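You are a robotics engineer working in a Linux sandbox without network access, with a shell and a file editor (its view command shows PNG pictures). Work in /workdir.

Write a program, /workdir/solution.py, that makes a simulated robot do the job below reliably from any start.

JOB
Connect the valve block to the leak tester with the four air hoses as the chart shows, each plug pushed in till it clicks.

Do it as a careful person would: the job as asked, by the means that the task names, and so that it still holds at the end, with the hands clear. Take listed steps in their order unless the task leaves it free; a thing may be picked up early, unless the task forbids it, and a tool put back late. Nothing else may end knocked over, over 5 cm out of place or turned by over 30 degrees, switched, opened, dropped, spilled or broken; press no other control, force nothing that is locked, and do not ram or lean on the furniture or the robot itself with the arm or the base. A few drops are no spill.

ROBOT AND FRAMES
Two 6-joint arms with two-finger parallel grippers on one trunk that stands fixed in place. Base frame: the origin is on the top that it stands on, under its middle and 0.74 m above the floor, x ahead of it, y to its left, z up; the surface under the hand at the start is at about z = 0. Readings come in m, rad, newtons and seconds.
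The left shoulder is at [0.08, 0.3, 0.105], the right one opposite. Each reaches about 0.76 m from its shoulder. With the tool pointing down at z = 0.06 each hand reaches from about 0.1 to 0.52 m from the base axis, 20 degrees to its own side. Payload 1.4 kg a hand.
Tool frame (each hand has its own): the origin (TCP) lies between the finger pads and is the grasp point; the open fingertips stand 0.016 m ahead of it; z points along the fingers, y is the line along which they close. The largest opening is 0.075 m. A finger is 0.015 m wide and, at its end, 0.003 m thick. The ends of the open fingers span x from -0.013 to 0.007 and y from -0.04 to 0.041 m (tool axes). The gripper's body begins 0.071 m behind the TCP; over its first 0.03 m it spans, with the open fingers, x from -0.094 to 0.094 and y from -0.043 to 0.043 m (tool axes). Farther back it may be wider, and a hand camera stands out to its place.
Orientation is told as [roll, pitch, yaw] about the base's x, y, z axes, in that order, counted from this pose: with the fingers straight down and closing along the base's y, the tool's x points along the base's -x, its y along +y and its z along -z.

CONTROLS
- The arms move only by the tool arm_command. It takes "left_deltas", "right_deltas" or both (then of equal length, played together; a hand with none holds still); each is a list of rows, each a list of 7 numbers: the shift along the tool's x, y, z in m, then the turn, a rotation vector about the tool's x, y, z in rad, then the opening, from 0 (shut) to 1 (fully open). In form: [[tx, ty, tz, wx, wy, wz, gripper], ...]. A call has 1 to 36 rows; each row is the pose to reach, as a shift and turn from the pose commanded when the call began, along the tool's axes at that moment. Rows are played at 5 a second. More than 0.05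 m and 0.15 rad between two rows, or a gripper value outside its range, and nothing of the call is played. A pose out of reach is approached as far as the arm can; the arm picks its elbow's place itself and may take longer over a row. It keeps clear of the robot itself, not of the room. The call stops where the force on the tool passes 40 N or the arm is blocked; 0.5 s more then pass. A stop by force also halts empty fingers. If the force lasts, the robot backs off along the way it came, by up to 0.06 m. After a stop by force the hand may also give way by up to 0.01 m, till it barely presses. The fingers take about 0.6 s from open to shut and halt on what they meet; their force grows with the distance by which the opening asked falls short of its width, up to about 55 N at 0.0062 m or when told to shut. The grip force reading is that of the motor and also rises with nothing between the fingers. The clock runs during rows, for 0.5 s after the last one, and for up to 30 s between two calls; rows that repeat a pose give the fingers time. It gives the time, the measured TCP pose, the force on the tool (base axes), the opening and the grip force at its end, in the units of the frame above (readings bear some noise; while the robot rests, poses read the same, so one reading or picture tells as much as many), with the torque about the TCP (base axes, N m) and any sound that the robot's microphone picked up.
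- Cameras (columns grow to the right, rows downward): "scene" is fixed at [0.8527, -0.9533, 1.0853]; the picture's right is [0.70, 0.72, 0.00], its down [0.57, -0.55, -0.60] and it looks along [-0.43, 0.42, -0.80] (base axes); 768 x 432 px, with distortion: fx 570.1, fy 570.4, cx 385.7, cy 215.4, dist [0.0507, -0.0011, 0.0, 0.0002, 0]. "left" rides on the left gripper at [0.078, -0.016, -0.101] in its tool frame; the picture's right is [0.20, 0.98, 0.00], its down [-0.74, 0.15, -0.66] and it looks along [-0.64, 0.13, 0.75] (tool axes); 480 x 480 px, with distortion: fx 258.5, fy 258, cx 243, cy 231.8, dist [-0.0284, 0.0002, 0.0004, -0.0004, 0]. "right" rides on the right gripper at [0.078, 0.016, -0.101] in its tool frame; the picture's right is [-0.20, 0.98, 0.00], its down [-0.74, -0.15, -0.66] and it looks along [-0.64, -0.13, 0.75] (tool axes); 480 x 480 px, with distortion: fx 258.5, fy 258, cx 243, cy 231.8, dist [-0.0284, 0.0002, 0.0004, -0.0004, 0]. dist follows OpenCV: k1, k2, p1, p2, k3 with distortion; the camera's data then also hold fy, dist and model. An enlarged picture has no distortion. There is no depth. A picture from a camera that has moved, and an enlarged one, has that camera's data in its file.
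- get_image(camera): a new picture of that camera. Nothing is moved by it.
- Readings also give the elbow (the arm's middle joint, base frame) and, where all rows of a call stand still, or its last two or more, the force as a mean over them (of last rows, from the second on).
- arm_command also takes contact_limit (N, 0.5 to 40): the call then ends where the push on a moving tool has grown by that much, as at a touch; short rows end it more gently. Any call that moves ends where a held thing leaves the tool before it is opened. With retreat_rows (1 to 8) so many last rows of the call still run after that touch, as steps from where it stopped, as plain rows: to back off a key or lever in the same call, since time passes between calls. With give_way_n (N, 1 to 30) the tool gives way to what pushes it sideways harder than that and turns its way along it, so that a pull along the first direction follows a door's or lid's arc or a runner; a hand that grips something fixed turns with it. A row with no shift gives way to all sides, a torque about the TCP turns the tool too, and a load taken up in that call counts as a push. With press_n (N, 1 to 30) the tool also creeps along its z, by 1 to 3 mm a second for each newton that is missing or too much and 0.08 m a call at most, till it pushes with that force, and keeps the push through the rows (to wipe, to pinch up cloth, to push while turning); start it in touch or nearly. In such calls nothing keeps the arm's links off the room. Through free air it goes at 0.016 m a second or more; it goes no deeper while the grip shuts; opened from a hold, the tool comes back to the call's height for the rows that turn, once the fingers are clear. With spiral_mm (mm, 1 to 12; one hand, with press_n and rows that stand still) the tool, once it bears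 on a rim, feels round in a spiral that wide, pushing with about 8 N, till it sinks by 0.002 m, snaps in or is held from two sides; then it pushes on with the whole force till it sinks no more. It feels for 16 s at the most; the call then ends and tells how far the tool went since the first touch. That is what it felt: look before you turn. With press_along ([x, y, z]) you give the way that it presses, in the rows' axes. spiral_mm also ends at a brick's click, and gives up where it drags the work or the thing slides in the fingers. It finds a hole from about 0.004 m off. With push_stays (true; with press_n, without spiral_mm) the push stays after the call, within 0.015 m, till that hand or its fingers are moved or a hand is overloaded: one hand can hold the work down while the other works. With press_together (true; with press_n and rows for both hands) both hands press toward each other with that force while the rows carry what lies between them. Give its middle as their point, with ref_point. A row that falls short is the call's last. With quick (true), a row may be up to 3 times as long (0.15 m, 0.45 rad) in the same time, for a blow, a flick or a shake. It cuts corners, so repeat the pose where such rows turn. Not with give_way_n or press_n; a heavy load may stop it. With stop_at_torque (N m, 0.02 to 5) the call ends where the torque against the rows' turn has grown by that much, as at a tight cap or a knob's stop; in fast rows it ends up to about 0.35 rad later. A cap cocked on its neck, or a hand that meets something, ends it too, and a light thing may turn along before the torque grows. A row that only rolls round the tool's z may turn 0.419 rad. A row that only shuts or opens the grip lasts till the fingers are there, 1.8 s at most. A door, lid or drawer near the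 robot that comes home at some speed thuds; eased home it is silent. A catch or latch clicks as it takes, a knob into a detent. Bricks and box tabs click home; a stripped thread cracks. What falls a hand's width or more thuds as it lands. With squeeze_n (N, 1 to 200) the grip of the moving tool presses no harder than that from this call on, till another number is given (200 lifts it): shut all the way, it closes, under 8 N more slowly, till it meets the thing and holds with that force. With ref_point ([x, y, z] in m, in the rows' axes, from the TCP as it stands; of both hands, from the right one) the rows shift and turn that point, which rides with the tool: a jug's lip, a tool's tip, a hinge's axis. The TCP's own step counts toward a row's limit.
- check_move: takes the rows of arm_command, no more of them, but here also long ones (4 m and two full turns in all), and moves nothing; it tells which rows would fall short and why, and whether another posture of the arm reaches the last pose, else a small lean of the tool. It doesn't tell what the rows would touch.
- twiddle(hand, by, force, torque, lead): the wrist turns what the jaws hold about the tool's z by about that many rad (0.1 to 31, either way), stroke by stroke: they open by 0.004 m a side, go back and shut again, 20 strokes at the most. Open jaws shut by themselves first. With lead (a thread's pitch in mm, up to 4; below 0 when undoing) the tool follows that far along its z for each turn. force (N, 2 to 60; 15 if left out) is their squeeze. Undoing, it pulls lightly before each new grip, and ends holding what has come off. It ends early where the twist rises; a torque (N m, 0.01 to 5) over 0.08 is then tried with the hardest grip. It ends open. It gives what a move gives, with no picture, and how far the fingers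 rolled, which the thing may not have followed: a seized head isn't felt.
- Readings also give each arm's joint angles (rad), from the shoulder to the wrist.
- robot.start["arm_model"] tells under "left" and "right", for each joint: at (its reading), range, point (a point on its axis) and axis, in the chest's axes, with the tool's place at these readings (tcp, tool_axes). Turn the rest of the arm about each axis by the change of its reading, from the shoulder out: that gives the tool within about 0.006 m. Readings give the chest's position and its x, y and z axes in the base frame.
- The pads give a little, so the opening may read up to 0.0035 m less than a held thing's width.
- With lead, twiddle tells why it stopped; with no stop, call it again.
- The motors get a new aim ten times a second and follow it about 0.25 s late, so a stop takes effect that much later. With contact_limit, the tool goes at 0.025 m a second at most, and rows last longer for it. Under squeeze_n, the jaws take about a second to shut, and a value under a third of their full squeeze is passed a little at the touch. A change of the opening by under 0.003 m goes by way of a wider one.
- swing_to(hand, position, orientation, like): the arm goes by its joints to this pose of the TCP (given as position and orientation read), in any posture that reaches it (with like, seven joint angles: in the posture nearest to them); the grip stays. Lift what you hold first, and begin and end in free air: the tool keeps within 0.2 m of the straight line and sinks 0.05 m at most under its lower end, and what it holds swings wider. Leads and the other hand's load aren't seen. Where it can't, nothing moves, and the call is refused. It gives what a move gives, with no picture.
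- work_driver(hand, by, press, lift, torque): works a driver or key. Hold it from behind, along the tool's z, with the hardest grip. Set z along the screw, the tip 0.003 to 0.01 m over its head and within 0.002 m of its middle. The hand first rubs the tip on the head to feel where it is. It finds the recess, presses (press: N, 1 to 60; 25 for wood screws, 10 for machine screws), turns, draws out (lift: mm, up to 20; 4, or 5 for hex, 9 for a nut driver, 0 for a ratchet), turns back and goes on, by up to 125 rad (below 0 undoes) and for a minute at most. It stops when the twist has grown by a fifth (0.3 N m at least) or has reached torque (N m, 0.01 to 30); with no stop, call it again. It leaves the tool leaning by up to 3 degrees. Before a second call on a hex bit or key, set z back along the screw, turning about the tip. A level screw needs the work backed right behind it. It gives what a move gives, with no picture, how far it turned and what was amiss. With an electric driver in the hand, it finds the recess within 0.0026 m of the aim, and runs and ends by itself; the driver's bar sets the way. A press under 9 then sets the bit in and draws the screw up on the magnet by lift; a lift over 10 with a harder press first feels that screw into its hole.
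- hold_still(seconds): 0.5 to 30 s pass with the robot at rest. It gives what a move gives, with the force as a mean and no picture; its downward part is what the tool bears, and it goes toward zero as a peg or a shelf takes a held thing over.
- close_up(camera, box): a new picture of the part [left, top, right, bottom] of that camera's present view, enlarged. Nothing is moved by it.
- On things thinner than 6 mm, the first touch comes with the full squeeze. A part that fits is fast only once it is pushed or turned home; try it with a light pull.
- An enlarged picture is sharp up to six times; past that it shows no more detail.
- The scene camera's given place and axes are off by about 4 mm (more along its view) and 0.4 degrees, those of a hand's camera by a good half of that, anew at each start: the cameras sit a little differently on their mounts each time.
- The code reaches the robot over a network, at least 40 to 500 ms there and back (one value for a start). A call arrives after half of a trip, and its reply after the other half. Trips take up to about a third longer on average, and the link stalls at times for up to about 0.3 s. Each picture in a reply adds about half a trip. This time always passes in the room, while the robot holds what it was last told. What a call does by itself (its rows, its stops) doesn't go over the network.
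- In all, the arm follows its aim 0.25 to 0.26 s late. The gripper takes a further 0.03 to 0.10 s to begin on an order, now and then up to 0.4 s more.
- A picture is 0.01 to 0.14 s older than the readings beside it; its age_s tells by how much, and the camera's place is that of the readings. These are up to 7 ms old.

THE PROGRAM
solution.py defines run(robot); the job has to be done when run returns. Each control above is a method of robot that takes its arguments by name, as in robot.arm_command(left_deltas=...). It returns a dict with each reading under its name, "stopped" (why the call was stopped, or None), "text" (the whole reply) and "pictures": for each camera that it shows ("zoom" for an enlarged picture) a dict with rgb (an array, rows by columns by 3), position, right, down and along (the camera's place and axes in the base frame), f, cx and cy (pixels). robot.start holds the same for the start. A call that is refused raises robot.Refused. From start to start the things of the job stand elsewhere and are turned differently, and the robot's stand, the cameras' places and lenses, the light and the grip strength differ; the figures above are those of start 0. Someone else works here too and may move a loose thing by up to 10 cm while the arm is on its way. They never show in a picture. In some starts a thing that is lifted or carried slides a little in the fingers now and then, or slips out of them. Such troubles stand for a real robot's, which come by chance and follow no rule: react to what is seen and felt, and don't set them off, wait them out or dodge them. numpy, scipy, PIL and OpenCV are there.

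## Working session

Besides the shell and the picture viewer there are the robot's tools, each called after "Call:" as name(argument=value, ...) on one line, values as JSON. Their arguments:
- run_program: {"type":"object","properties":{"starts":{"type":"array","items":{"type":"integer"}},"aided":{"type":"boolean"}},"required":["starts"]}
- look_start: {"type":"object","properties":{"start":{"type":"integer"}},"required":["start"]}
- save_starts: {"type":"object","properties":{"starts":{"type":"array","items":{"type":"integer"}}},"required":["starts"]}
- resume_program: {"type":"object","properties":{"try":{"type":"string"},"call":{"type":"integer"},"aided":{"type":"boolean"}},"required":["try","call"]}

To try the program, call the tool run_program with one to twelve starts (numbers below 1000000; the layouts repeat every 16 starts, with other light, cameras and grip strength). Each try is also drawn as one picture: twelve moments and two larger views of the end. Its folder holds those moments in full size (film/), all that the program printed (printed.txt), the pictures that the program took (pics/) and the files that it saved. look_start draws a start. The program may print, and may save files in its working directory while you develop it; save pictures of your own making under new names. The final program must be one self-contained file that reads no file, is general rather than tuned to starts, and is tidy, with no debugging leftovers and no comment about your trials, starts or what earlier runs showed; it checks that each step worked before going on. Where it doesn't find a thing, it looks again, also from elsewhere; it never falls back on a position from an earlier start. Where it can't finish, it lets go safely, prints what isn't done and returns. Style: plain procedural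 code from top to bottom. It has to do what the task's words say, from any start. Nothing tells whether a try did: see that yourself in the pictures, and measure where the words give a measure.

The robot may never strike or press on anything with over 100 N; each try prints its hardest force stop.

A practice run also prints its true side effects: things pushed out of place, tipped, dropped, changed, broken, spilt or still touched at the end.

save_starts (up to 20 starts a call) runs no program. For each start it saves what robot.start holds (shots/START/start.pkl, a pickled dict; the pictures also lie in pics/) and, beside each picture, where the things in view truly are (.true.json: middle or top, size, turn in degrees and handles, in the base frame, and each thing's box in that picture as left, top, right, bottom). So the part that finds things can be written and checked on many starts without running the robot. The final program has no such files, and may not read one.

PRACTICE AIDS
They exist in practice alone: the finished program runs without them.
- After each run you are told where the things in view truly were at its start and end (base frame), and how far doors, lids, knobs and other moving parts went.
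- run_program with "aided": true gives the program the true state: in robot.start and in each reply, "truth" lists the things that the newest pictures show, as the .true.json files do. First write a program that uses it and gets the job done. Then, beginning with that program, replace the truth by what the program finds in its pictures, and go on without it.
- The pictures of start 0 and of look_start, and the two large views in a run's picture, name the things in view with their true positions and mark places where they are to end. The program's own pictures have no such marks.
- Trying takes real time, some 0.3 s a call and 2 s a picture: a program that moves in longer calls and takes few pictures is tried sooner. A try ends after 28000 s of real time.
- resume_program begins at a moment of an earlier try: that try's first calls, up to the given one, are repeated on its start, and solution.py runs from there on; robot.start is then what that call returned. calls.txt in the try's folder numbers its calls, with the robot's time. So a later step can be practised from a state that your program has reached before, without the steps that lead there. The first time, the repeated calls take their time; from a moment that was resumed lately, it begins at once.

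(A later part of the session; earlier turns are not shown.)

```bash
cd /workdir/dev && ls && wc -l p*.py dbg.py x.py && cat build.sh && cat x.py && cat dbg.py
```

```text
T_tester.npy
T_valve.npy
base.py
build.sh
cal.pkl
cal0.py
cal1.py
cal2.py
cands.pkl
dbg.py
e1.py
e2.py
e3.py
e4.py
e5.py
e6.py
e7.py
e8.py
ed.py
fix1.py
fix2.py
ins.py
kin.py
lab.py
lab_emb.py
layouts.pkl
lib.py
log.txt
mklabels.py
mkres.py
mont.py
old
old_p1.py
old_p2.py
p0_labels.py
p1_geom.py
p2_motion.py
p3_vision.py
p4_scene.py
p5_plan.py
p6_job.py
plug.py
polys.pkl
res.py
sl.sh
st.sh
step.sh
t1.py
t10.py
t11.py
t12.py
t13.py
t14.py
t15.py
t16.py
t17.py
t18.py
t19.py
t2.py
t20.py
t21.py
t22.py
t23.py
t24.py
t25.py
t26.py
t27.py
t28.py
t29.py
t3.py
t30.py
t31.py
t32.py
t33.py
t34.py
t35.py
t36.py
t37.py
t38.py
t39.py
t4.py
t40.py
t41.py
t42.py
t43.py
t44.py
t45.py
t46.py
t47.py
t5.py
t6.py
t7.py
t8.py
t9.py
top.py
tr.py
unitobs.pkl
views.pkl
x.py
x1.py
    93 p0_labels.py
   204 p1_geom.py
   172 p2_motion.py
   338 p3_vision.py
   115 p4_scene.py
   381 p5_plan.py
   460 p6_job.py
    63 plug.py
    83 dbg.py
     1 x.py
  1910 total
#!/bin/bash
# build.sh [extra files]: solution.py from the parts
cd /workdir/dev; cat p1_geom.py p2_motion.py p0_labels.py p3_vision.py p4_scene.py p5_plan.py p6_job.py "$@" > ../solution.py; python3 -m py_compile ../solution.py; python3 -m pyflakes ../solution.py 2>/dev/null
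MAXSTEPS=22


import builtins, pickle, time, traceback
LOG=open('log.txt','w'); T0=time.time()
def log(*a): builtins.print(*a,file=LOG,flush=True)
def mm(v): return (np.asarray(v)*1000).round(1).tolist()
def deg(R): return np.degrees(turn_of(R)).round(1).tolist()
NSNAP=[0]; TRUTH={}; NCALL=[0]; STEPS=[0]; MAXSTEPS=99
_call=call; LAST={}; _look=look
def look(bot,camera,box=None):
    p=_look(bot,camera,box); NSNAP[0]+=1; name='%03d_%s%s'%(NSNAP[0],camera[0],'' if box is None else 'z'); q=dict(p); q.pop('rgb')
    pickle.dump(dict(pic=q,read={k:v for k,v in bot['reading'].items() if k not in('pictures','arm_model','truth')},truth=LAST['r'].get('truth'),mount=bot['mount'],shift=np.zeros(3),row=bot['row'],chart=bot['chart'],done=dict(bot['done']),at={h:bot['arm'][h]['at'] for h in HANDS}),open(name+'.pkl','wb'))
    cv2.imwrite(name+'.png',p['rgb'][:,:,::-1]); log('    #%d pic'%NCALL[0],name,'')
    if any('snap' not in e and 'heard' in e for e in LAST['extra']): log('!! ',LAST['extra'])
    return p
def call(bot,control,**a):
    t=time.time(); r=_call(bot,control,**a); NCALL[0]+=1
    if r.get('truth'): TRUTH['now']=r['truth']
    extra=[l[:230] for l in r['text'].split('\n') if not l.startswith(('left_','right_','chest','clock','right joints','left joints','stops so far'))]
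    if control in('get_image','close_up'): LAST.update(r=r,extra=extra)
    else:
        h=a.get('hand') or ('left' if 'left_deltas' in a else 'right')
        log('    #%d t=%.1f (%.0fs) %s %s n=%d'%(NCALL[0],r['clock'],time.time()-t,control[:5],h[0],len(a.get(h+'_deltas',[]))),mm(bot['pose'][h][0]),'F',r[h+'_force'],'op',r[h+'_opening'],extra or '')
        if any('snap' not in e and not e.startswith('hardest press') for e in extra): log('!! ',extra)
    return r
_nudge=nudge
def nudge(bot,hand,position,R,*a,**k):
    q0=bot['q'][hand]; ok=_nudge(bot,hand,position,R,*a,**k); p,A=bot['pose'][hand]; q=inverse(bot['arm'][hand],p,A)
    log('      nudge miss',mm(p-position),deg(A@R.T),'dq',((q-q0)*1000).round().astype(int).tolist(),'trail',((bot['aim'][hand]-q)*1000).round().astype(int).tolist(),'q',q.round(2).tolist())
    return ok
def true_near(p):
    T=[t for t in TRUTH.get('now',[]) if t['name'].endswith('hose plug')]
    t=min(T,key=lambda t:np.linalg.norm(np.array(t['centre'])-p),default=None)
    return ('true',t['name'][0],mm(t['centre']),t['tilt']) if t else ''
def watch(name,show,indent='  '):
    f=globals()[name]
    def g(*a,**k):
        r=f(*a,**k)
        try: log(indent+name,*show(r,*a))
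        except Exception: log(indent+name,'?',traceback.format_exc()[-200:])
        return r
    globals()[name]=g
def thing_s(t): return t and '%s %s %d deg %.2f b%.2f'%(t['colour'],mm(t['centre'][:2]),np.degrees(t['heading']),t.get('score',0),t['behind'])
def pose_s(R): return 'R(h,p,r)=%s'%np.degrees(Rotation.from_matrix(R@TOOL_DOWN).as_euler('ZXY'))[[0,2,1]].__add__([180,0,0]).round().tolist()
watch('locate_units',lambda r,bot:[r,bot['row'] and mm(bot['row'][0]),bot['row'] and deg(bot['row'][1]),mm(bot['scene shift'])],'')
watch('calibrate',lambda r,bot,h:[h,((UPRIGHT-bot['arm'][h]['at'])*1000).round().tolist()],'')
watch('learn_wiring',lambda r,bot:[r,bot['chart'] and mm(bot['chart'][0])],'')
watch('survey',lambda r,bot,c:[c]+['%s(%d,%d,%d,%.2f)'%(k[0],*(1000*p['centre'][:2]),np.degrees(p['heading']),p['score']) for k,v in bot['plugs'].items() for p in v]+['%s<%s'%(k[0],''.join(c[0] for c in v)) for k,v in bot['across'].items() if v],'')
_plan=plan_step
def plan_step(*a):
    r=_plan(*a)
    if r: log('plan_step',*PS(r))
    return r
PS=(lambda r,*a:[r and (r[:2],r[2]['hand'],'cost %.2f op %.3f'%(r[2]['cost'],r[2]['opening']),thing_s(r[2]['thing']),pose_s(r[2]['pose'][1]),'-> roll %d'%np.degrees(r[3]) if r[1]=='plug in' else '-> %s %s'%(mm(r[3][-1][0]),pose_s(r[3][-1][1])))])
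watch('sight',lambda r,bot,h,t,rad:[thing_s(r),true_near(t['centre'])])
watch('grip_on_bench',lambda r,bot,h,p,*a:[r,bot['reading'][h+'_opening'],'dz',mm(bot['pose'][h][0]-p),'F',bot['reading'][h+'_force']])
watch('find_held_plug',lambda r,*a:[mm(r[0][0]),deg(r[0][1]),'share %.2f'%r[1]],'    ')
watch('gripped_plug',lambda r,*a:[r and 'tip %s pitch %.1f ahead %.1f'%(mm(r[0]),np.degrees(r[1]),r[2]*1000)])
watch('sight_port',lambda r,bot,t:[r,mm(tip_place(bot,t)),'unit',mm(t['unit'][0]),deg(t['unit'][1]),'roll %d'%np.degrees(t['roll']),true_near(bot['pose'][t['hand']][0])])
watch('find_label',lambda r,*a:['%.2f n%d'%(max(SH),len(SH)),SH.clear() or ''],'    ')
SH=[]
_fl=fit_label
def fit_label(*a):
    r=_fl(*a)
    if len(a)>3: SH.append(r[1])
    return r
watch('bear',lambda r,bot,t,p,f:[f,mm(r),bot['reading'][t['hand']+'_force'],'clicks',bot['clicks']])
for n in('take','line_up','push_home','plug_in','put_back','lay_down'): watch(n,lambda r,*a:[r],' ')
watch('check_ports',lambda r,bot:[len(bot['done'])],'')
watch('travel',lambda r,*a:[r],'    ')
watch('do_step',lambda r,bot,*a:[not bot['failed'],'t=%.0f real=%.0f call=%d'%(bot['reading']['clock'],time.time()-T0,NCALL[0])],'')
BOT=[]; _mb=make_bot
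def make_bot(r):
    BOT.append(_mb(r)); return BOT[0]
_next=next_step
def next_step(*a):
    STEPS[0]+=1
    return _next(*a) if STEPS[0]<=MAXSTEPS else None
_run=run
def run(robot):
    try:
        _run(robot); survey(BOT[0],'scene'); log('final')
    except Exception: log(traceback.format_exc()); builtins.print('crashed')
```

```bash
cd /workdir/dev && cat p5_plan.py
```

```text
# ---------------------------------------------------------------- planning

PLUG_WIDTH = 0.015
HOSE_WIDTH = 0.0065
HOSE_LENGTH = 0.6
BENCH_EDGE = 0.315      # in front of the ports
HOSE_REACH = 0.5        # how far from its fastened end the free end of a hose is laid
FACE_AHEAD = 0.016      # of the TCP, for the front face of a well gripped plug
GRIP_PITCH = 0.06
RELEASE_OPENING = 0.024
STAND_OFF = 0.04        # of a plug's tip before its port
HOVER = 0.05
PUSH = 18.0
PLUG_BOXES = [((0.0, -0.0075, -0.0075), (0.045, 0.0075, 0.0075)), ((0.045, -0.005, -0.015), (0.085, 0.005, 0.003))]
CHART_BOX = ((-0.21, -0.171, 0.0), (0.21, 0.129, 0.02))
WAYS = {"plug in": 0, "move plug": 1.8, "move hose": 3.5, "haul": 0}      # to get on with a job, and their costs
MAP_CELL = 0.002
MAP_AREA = np.array([[-0.1, -0.56], [0.37, 0.56]])      # where hoses are looked for, in the frame of the row


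def shortfall(value, wanted):
    """0 where the value is as large as wanted, rising to 1 as it falls to zero."""
    return np.maximum(1 - value / wanted, 0) ** 2


def from_row(bot, points):
    """How far the points lie in front of the ports, and how far to the left of the row's middle."""
    local = (points - bot["row"][0]) @ bot["row"][1]
    return local[..., 0], local[..., 1]


def unit_pose(bot, name):
    return placed(bot["row"], SIDE * UNIT_PLACES[name]), bot["row"][1]


def port_pose(pose, index):
    return placed(pose, SIDE * PORT_PLACES[index]), pose[1]


def obstacles(bot):
    """Boxes round the chart, the units, and the plugs that are in with the first stretch of their hoses."""
    boxes = [(unit_pose(bot, name), *np.array(box)) for name in PORTS for box in UNIT_BOXES[name]] if bot["row"] else []
    boxes += [(port_pose(unit_pose(bot, name), index), *np.array(box))
              for name, index in bot["done"] for box in PLUG_BOXES]
    if bot["chart"]:
        boxes.append((bot["chart"], *np.array(CHART_BOX)))
    return boxes


def usual_tip(pitch):
    """Where the tip of a well gripped plug lies in the tool's frame."""
    return np.array([FACE_AHEAD, 0, 0.009]) + PLUG_TIP * np.array([np.cos(pitch), 0, np.sin(pitch)])


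def plugging_pose(port, tip, pitch, roll, gap):
    """Tool pose that brings a plug's tip, given in the tool's frame, that far in front of a port."""
    R = port[1] @ tool_axes(np.pi, pitch, roll)
    return placed(port, AHEAD * gap) - R @ tip, R


def plan_plugging(bot, hand, name, index, pitch):
    """Cost and roll about the port's axis of the best way to push in a plug gripped at that pitch, or None."""
    arm, port, rolls = bot["arm"][hand], port_pose(unit_pose(bot, name), index), np.radians(np.arange(-37.5, 31, 2.5))
    far, home = (inverse(arm, *plugging_pose(port, usual_tip(pitch), pitch, rolls, gap))
                 for gap in (STAND_OFF, -PLUG_TIP))
    room = np.minimum(slack(arm, far), slack(arm, home))
    headroom = slack(arm, lean(arm, home, port[0], port[1] @ AHEAD * -PUSH)) + 0.15
    clear = clearance(arm, np.array([far, home]), RELEASE_OPENING, obstacles(bot)).min(0) + 0.003
    cost = shortfall(room, 0.35) + shortfall(headroom, 0.3) + shortfall(clear, 0.012) + rolls ** 2
    cost[(room < 0.05) | (headroom < 0) | (clear < 0)] = np.inf
    return (cost.min(), rolls[cost.argmin()]) if np.isfinite(cost.min()) else None


def bench_pose(centre, R, opening):
    """Place of the TCP at which the fingers stand on the bench on both sides of centre."""
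    ahead = FACE_AHEAD - PLUG_BODY / 2
    depth = (fingertip_drop(R, opening) - centre[..., 2] + ahead * R[..., 2, 0]) / -R[..., 2, 2]
    return centre - R[..., 0] * ahead - R[..., 2] * depth[..., None]


def on_map(bot, layer, points):
    """Values of a layer of the bench's map at the points."""
    return sample(layer, (np.stack(from_row(bot, points), -1) - MAP_AREA[0]) / MAP_CELL)


def other_hoses(bot, colour):
    return np.max([layer for other, layer in bot["map"].items() if other != colour], axis=0)


def trace_hose(bot, colour, start):
    """Points along a hose, a centimetre apart, from near start to as far as the map shows it, also under others."""
    own = cv2.GaussianBlur(bot["map"][colour], (0, 0), 1)
    if own.max() < 0.3:
        return np.zeros((0, 3))
    passable = cv2.dilate(np.maximum(own, other_hoses(bot, colour)), np.ones((7, 7))) > 0.25
    passable |= bot["unseen"] & (cv2.dilate(own, np.ones((41, 41))) > 0.3)
    cells, shown = bot["cells"][passable], np.minimum(own[passable], 0.6)
    steps = KDTree(cells).sparse_distance_matrix(KDTree(cells), 2.3 * MAP_CELL, output_type="coo_matrix")
    steps.data /= 0.1 + shown[steps.row] * shown[steps.col] * 4
    first = np.argmin(np.linalg.norm(cells - start, axis=1) + (shown < 0.3))
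    far, before = csgraph.dijkstra(steps.tocsr(), indices=first, return_predecessors=True)
    gain = np.zeros(len(cells))
    for k in np.argsort(far)[1:np.isfinite(far).sum()]:
        gain[k] = gain[before[k]] + shown[k] - 0.2
    path = [gain.argmax()]
    while path[-1] != first:
        path.append(before[path[-1]])
    points = cells[path[::-1]]
    arcs = np.r_[0, np.cumsum(np.linalg.norm(np.diff(points, axis=0), axis=1))]
    return np.array([np.interp(np.arange(0, arcs[-1], 0.01), arcs, values) for values in points.T]).T


def fastened_at(bot, colour):
    """Where the hose leaves its plug that is in, or None."""
    return next((placed(port_pose(unit_pose(bot, name), index), AHEAD * 0.05)
                 for (name, index), fastened in bot["done"].items() if fastened == colour), None)


def spots_along(bot, colour, start):
    """Spots at which a hose can be gripped, as things that point to start and lie so far behind it."""
    points, spots = trace_hose(bot, colour, start), []
    for k in range(2, len(points) - 2, 2):
        if from_row(bot, points[k])[0] < BENCH_EDGE - 0.015 and on_map(bot, bot["map"][colour], points[k]) > 0.3:
            spots.append({"centre": points[k], "heading": heading_of(points[k - 2] - points[k + 2]), "colour": colour,
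                          "width": HOSE_WIDTH, "behind": 0.01 * k + np.linalg.norm(points[0] - start)})
    return spots


def spots_behind(bot, colour, plug):
    """Spots of a hose behind its plug. For a plug that was not seen (None), they are found from the other end."""
    ends = [end["centre"] for end in [plug] + bot["plugs"][colour] if end] + [fastened_at(bot, colour)]
    spots = [] if ends[0] is None else spots_along(bot, colour, ends[0])
    if not plug:
        spots = [dict(spot, heading=spot["heading"] + np.pi, behind=max(HOSE_LENGTH - spot["behind"], 0.04))
                 for spot in spots[::-1]]
    return [spot for spot in spots if 0.035 < spot["behind"] < 0.42]


def spots_at_edge(bot, colour, plug):
    """Spots of a hose just inside the bench's edge, if its end seems to hang over that."""
    if plug and plug["score"] > 0.75 and from_row(bot, plug["centre"])[0] < BENCH_EDGE + 0.03:
        return []
    at_edge = (np.abs(from_row(bot, bot["cells"])[0] - (BENCH_EDGE - 0.014)) < 0.007) & (bot["map"][colour] > 0.4)
    if at_edge.sum() < 5:
        return []
    return [spot for spot in spots_along(bot, colour, bot["cells"][at_edge][at_edge.sum() // 2])
            if spot["behind"] < 0.15 and np.cos(spot["heading"] - heading_of(bot["row"][1][:, 0])) > -0.3]


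def lying_on(bot, colour):
    """The colours of the hoses that lie across a loose one."""
    points = trace_hose(bot, colour, bot["plugs"][colour][0]["centre"]) if bot["plugs"][colour] else []
    if len(points) < 2:
        return []
    points = np.linspace(points[:-1], points[1:], 5, endpoint=False)
    gaps = on_map(bot, bot["map"][colour], points) < 0.15
    return [other for other in COLOURS if np.sum(gaps & (on_map(bot, bot["map"][other], points) > 0.5)) > 1]


def plan_grip(bot, hand, thing, way):
    """The best way to take a thing (a plug, or a spot of a hose) off the bench, or None."""
    arm, is_plug = bot["arm"][hand], thing["width"] == PLUG_WIDTH
    if way == "plug in":
        choices = [0], np.radians(np.arange(-25, 26, 5)), [GRIP_PITCH], np.radians(np.arange(-20, 21, 5))
    else:
        rolls = np.arange(-20, 21, 5) if is_plug else np.arange(-10, 11, 5)
        choices = [0, np.pi], np.radians(np.arange(-40, 41, 10)), np.radians(np.arange(-35, 36, 5)), np.radians(rolls)
    flip, askew, pitch, roll, play = combinations(*choices, [0.016, 0.028] if way == "haul" else [0.009, 0.016])
    R = tool_axes(thing["heading"] + flip + askew, pitch, roll)
    opening = thing["width"] / np.cos(askew) + 0.018 * np.abs(np.tan(askew)) + play
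    position = bench_pose(thing["centre"], R, opening)
    q, above = inverse(arm, position, R), inverse(arm, position + UP * HOVER, R)
    room = np.minimum(slack(arm, q), slack(arm, above) + 0.1)
    cost = (askew / 0.45) ** 2 + (roll / 0.4) ** 2 + (pitch / 0.6) ** 2 + 2 * shortfall(room, 0.25) \
        + 0.4 * (play < play.max())
    best = [k for k in np.argsort(cost) if room[k] > 0.1][:600]
    if not best:
        return None
    boxes, clear = obstacles(bot), np.zeros(len(best))
    for size in np.unique(opening[best]):
        same = opening[best] == size
        clear[same] = clearance(arm, np.array([q[best][same], above[best][same]]), size, boxes).min(0)
    along, across = combinations(np.linspace(-0.008, 0.008, 5), np.linspace(-1, 1, 15))
    towards = heading_of(R[best, :, 1])[:, None]
    spots = thing["centre"] + level(towards) * (across * (opening[best, None] / 2 + 0.004))[..., None] \
        + level(towards + np.pi / 2) * along[:, None]
    crowding = np.minimum(8 * on_map(bot, other_hoses(bot, thing["colour"]), spots).mean(1), 1)
    cost = np.where(clear > 0.002, cost[best] + 2 * shortfall(clear, 0.015) + 5 * crowding, np.inf)
    if not np.isfinite(cost.min()):
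        return None
    k = best[cost.argmin()]
    return {"hand": hand, "thing": thing, "cost": cost.min(), "pose": (position[k], R[k]),
            "opening": opening[k], "flip": flip[k], "pitch": pitch[k]}


def settled(bot, colour, centre, heading):
    """Where a plug comes to rest when it is let go of, and whether it can be laid there at all.

    A hose that is fastened at its other end springs back a little and turns the plug.
    """
    if colour not in bot["done"].values():
        return centre, heading, np.ones(len(centre), bool)
    chord = (centre - fastened_at(bot, colour)) * [1, 1, 0]
    length, bearing = np.linalg.norm(chord, axis=-1), heading_of(chord)
    natural = bearing + np.sign(chord @ bot["row"][1][:, 1]) * (2.36 - 3.3 * length)
    spring = 0.055 * np.clip((0.48 - length) / 0.2, 0, 1)
    possible = (length < HOSE_REACH) & (length > 0.28) & (np.abs(wrap(heading - natural)) < 1.3)
    return centre + level(bearing) * spring[:, None], natural, possible


def handy_places(bot, job):
    """Centres and headings at which to lay a plug so that it can be taken for the job, and how awkward each is."""
    name, index, colour = job
    x, y, heading = combinations(np.arange(-0.04, 0.24, 0.02), np.arange(-0.36, 0.47, 0.015),
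                                 np.radians(np.arange(0, 360, 20)))
    centre = placed(bot["row"], np.c_[x, y, 0 * x + PLUG_HEIGHT - PORT_HEIGHT])
    rest, pointing, possible = settled(bot, colour, centre, heading)
    cost, boxes = np.full(len(x), np.inf), obstacles(bot)
    for hand in HANDS:
        arm, plugging = bot["arm"][hand], plan_plugging(bot, hand, name, index, GRIP_PITCH)
        for roll in (0, -0.2, 0.2) if plugging else ():
            q = inverse(arm, rest + UP * 0.009, tool_axes(pointing, GRIP_PITCH, roll))
            fits = possible & (slack(arm, q) > 0.1)
            clear = clearance(arm, q[fits], RELEASE_OPENING, boxes)
            awkward = plugging[0] + (roll / 0.4) ** 2 + 2 * shortfall(slack(arm, q[fits]), 0.35) \
                + 3 * shortfall(clear, 0.025)
            cost[fits] = np.minimum(cost[fits], np.where(clear > 0, awkward, np.inf))
    scene, round_it = bot["robot"].start["pictures"]["scene"], rest + level(np.arange(4) * np.pi / 2)[:, None] * 0.025
    cost += 3 * np.mean(hidden(bot, scene, round_it) | ~in_view(scene, project(scene, round_it)), axis=0)
    free = cv2.distanceTransform((other_hoses(bot, colour) < 0.3).astype(np.uint8), cv2.DIST_L2, 3) * MAP_CELL
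    for place, way in ((centre, heading), (rest, pointing)):
        axis = place[:, None] + level(way)[:, None] * np.linspace(-0.025, 0.025, 6)[:, None]
        cost += 2.5 * shortfall(on_map(bot, free, axis).min(1), 0.035)
    from_ports = np.hypot(np.maximum(x, 0), np.maximum(np.abs(y) - 4 * PORT_STEP, 0))
    cost += 0.15 * wrap(heading - pointing) ** 2 + 3 * shortfall(from_ports, 0.12)
    if bot["done"]:
        legs = [UNIT_PLACES[name] + PORT_PLACES[index] for name, index in bot["done"]]
        cost += 4 * shortfall(np.abs(y - np.clip(y, min(legs), max(legs))), 0.08)
    return [values[np.isfinite(cost)] for values in (centre, heading, cost)]


def peril(ahead):
    """How near the bench's edge things lie, at the most: 0 well clear of it, 1 at about a hand's width."""
    return np.clip((np.max(ahead, initial=0) - 0.16) / 0.08, 0, 1.5)


def hose_peril(bot, colour):
    """The peril of a whole hose. It is greatest before the ports, where loops swing outward as they form."""
    ahead, aside = from_row(bot, bot["cells"][bot["map"][colour] > 0.5])
    return peril((ahead - 0.5 * np.maximum(np.abs(aside) - 0.22, 0))[ahead < BENCH_EDGE - 0.007])


def over(position, thing):
    """From where the hand comes down to lay a thing: the higher, the more hose trails from it."""
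    return position + UP * (HOVER + 0.25 * thing["behind"])


def plan_laying(bot, grip, places):
    """Cost and tool poses of the best way to lay the gripped thing so that its plug lies at one of the places."""
    arm, thing = bot["arm"][grip["hand"]], grip["thing"]
    k, roll, tilt = combinations(np.argsort(places[2])[:2000 + int(15000 * thing["behind"])],
                                 np.radians([-36, -18, 0, 18, 36]), [-0.5, -0.25, 0, 0.25])
    centre, heading, cost = (values[k] for values in places)
    R = tool_axes(heading + grip["flip"], grip["pitch"] + tilt, roll)
    spot = centre - level(heading) * thing["behind"]
    height = 0.004 + 0.02 * np.abs(tilt[:, None]) + 0.08 * thing["behind"]
    position = bench_pose(spot, R, thing["width"]) + UP * height
    q, above = inverse(arm, position, R), inverse(arm, over(position, thing), R)
    room, way = np.minimum(slack(arm, q), slack(arm, above) + 0.05), np.linalg.norm(spot - thing["centre"], axis=1)
    if thing["colour"] in bot["done"].values():
        chord = over(position, thing) - fastened_at(bot, thing["colour"])
        stretch = np.linalg.norm([chord * [1, 1, 0], chord], axis=-1) / (HOSE_LENGTH - thing["behind"])
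        cost = cost + 100 * thing["behind"] ** 2 * np.maximum(0.75 - stretch[0], 0)      # a buckled hose springs back
        room[stretch[1] > 0.9] = 0
    twist = (q - inverse(arm, *grip["pose"])) @ [1, 0, 0, 0, 0, -1]
    cost = cost + shortfall(room, 0.2) + 0.8 * roll ** 2 + 2 * tilt ** 2 + 2 * way + 2 * shortfall(way, 0.04) \
        + 0.15 * twist ** 2 + (twist / 2) ** 6
    cost += 20 * np.maximum(-0.05 - from_row(bot, spot)[0], 0)      # the hose would be drawn across the units
    for end in (plug["centre"] for plug in bot["plugs"][thing["colour"]]):
        before, after = np.linalg.norm(end - thing["centre"]), np.linalg.norm(end - spot, axis=1)
        if before > 0.3:      # the hose's far end may be shoved off the bench, or dragged before the ports
            (ahead, aside), dragged = from_row(bot, end), np.maximum(after - max(before, 0.58 - thing["behind"]), 0)
            cost += 30 * peril(ahead) * np.maximum(before - after, 0)
            cost += 15 * np.clip(0.27 + dragged - abs(aside), 0, dragged)
    best = np.argsort(cost)
    best = best[room[best] > 0.05][:1500]
    if not len(best):
        return None
    clear = clearance(arm, np.array([q[best], above[best]]), RELEASE_OPENING, obstacles(bot)).min(0)
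    cost = np.where(clear > 0.005, cost[best] + 2 * shortfall(clear, 0.015), np.inf)
    k = best[cost.argmin()]
    return (cost.min(), [(over(position[k], thing), R[k]), (position[k], R[k])]) if np.isfinite(cost.min()) else None


def plan_hauling(bot, grip, name):
    """Cost and tool poses for drawing a hanging end onto the bench: up over the ports, then aside toward a unit."""
    arm, thing, axes = bot["arm"][grip["hand"]], grip["thing"], bot["row"][1]
    anchor = fastened_at(bot, thing["colour"])
    if anchor is None:
        anchor = placed(bot["row"], [0.05, from_row(bot, thing["centre"])[1], 0])
    leash, side = min(0.93 * np.linalg.norm(thing["centre"] - anchor), 0.25), np.sign(UNIT_PLACES[name])
    swing, pitch, roll = combinations(*[np.radians(np.arange(-60, 61, 15))] * 3)
    R = tool_axes(heading_of(grip["pose"][1][:, 0]) + swing, pitch, roll)
    total, poses = 0, []
    for way in ([0.15, 0, 1], [0.3, 0.9 * side, 0.3], [0.3, side, 0.15]):
        position = anchor + axes @ unit(way) * leash
        q = inverse(arm, position, R)
        room, clear = slack(arm, q), clearance(arm, q, RELEASE_OPENING, obstacles(bot))
        cost = swing ** 2 + (pitch - grip["pitch"]) ** 2 + roll ** 2 + shortfall(room, 0.3) + shortfall(clear, 0.03)
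        cost[(room < 0.05) | (clear < 0.008)] = np.inf
        total, poses = total + cost.min(), poses + [(position, R[cost.argmin()])]
    return (total, poses) if np.isfinite(total) else None


def plug_for(bot, job):
    """The loose plug that is to go into the job's port, or None where it was not seen."""
    name, _, colour = job
    plugs = bot["plugs"][colour]
    if colour in bot["done"].values():
        return plugs[0] if plugs else None
    towards = [np.sign(UNIT_PLACES[name]) * from_row(bot, plug["centre"])[1] for plug in plugs]
    return plugs[np.argmax(towards)] if len(plugs) > 1 or sum(towards) > 0 else None


def postponement(bot, job, way, jobs):
    """The cost of taking this step before others.

    An end that was laid ready is plugged in next. One hose is finished before the next is begun, and none while
    another lies across it, so that no loose end is swept along. A hose near the bench's edge comes first; then the
    one that the others least have to wind round. Of its two ends, that near the edge or before the ports is first.
    """
    colour, own, ends = job[2], plug_for(bot, job), bot["plugs"][job[2]]
    cost = (20 * max(0.7 - own["score"], 0) if own else 2) + 1.2 * bot["tries"].count((job, way))
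    if bot["moved"]:
        cost += 3 * (job != bot["moved"]) + 3 * (colour != bot["moved"][2])
    if colour in bot["done"].values() or not ends:
        return cost
    ports = {name: index for name, index, other in jobs if other == colour}
    for name, index, other in (job for job in jobs if job[2] != colour):
        cost += 12 * (other in bot["done"].values()) + 1.2 * ((index - ports[name]) * UNIT_PLACES[name] < 0)
        cost += 3.5 * (other in bot["across"][colour])
    cost += min(4 * (max(bot["peril"][other] for _, _, other in jobs) ** 2 - bot["peril"][colour] ** 2), 6)
    for end in (plug for plug in ends if own and plug is not own):
        ahead, aside = from_row(bot, np.array([own["centre"], end["centre"]]))
        cost += 6 * max(peril(ahead[1]) ** 2 - peril(ahead[0]) ** 2 * (way != "plug in"), 0)
        cost += 30 * max(min(abs(aside[0]), 0.28) - abs(aside[1]), 0)
    return cost


def things_to_grip(bot, job, way):
    plug = plug_for(bot, job)
    if way == "haul":
        return spots_at_edge(bot, job[2], plug)
    if way == "move hose":
        return spots_behind(bot, job[2], plug)
    return [plug] if plug and from_row(bot, plug["centre"])[0] < BENCH_EDGE - 0.01 else []


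def plan_step(bot, jobs, steps):
    """The best of the steps, each a job and one of WAYS, with the grip and what follows it; or None."""
    best, places = (np.inf, None), {}
    for base, job, way in sorted((WAYS[way] + postponement(bot, job, way, jobs), job, way) for job, way in steps):
        if base > best[0]:
            break
        for thing, hand in itertools.product(things_to_grip(bot, job, way), HANDS):
            cost = base + 8 * thing["behind"] + 0.5 * bot["failed"].count((job, hand))
            grip = cost < best[0] and plan_grip(bot, hand, thing, way)
            if not grip or cost + grip["cost"] >= best[0]:
                continue
            if way == "plug in":
                then = plan_plugging(bot, hand, *job[:2], GRIP_PITCH)
            elif way == "haul":
                then = plan_hauling(bot, grip, job[0])
            else:
                places[job] = places.get(job) or handy_places(bot, job)
                then = plan_laying(bot, grip, places[job])
            if then and cost + grip["cost"] + then[0] / 2 < best[0]:
                best = (cost + grip["cost"] + then[0] / 2, (job, way, grip, then[1]))
    return best[1]
```

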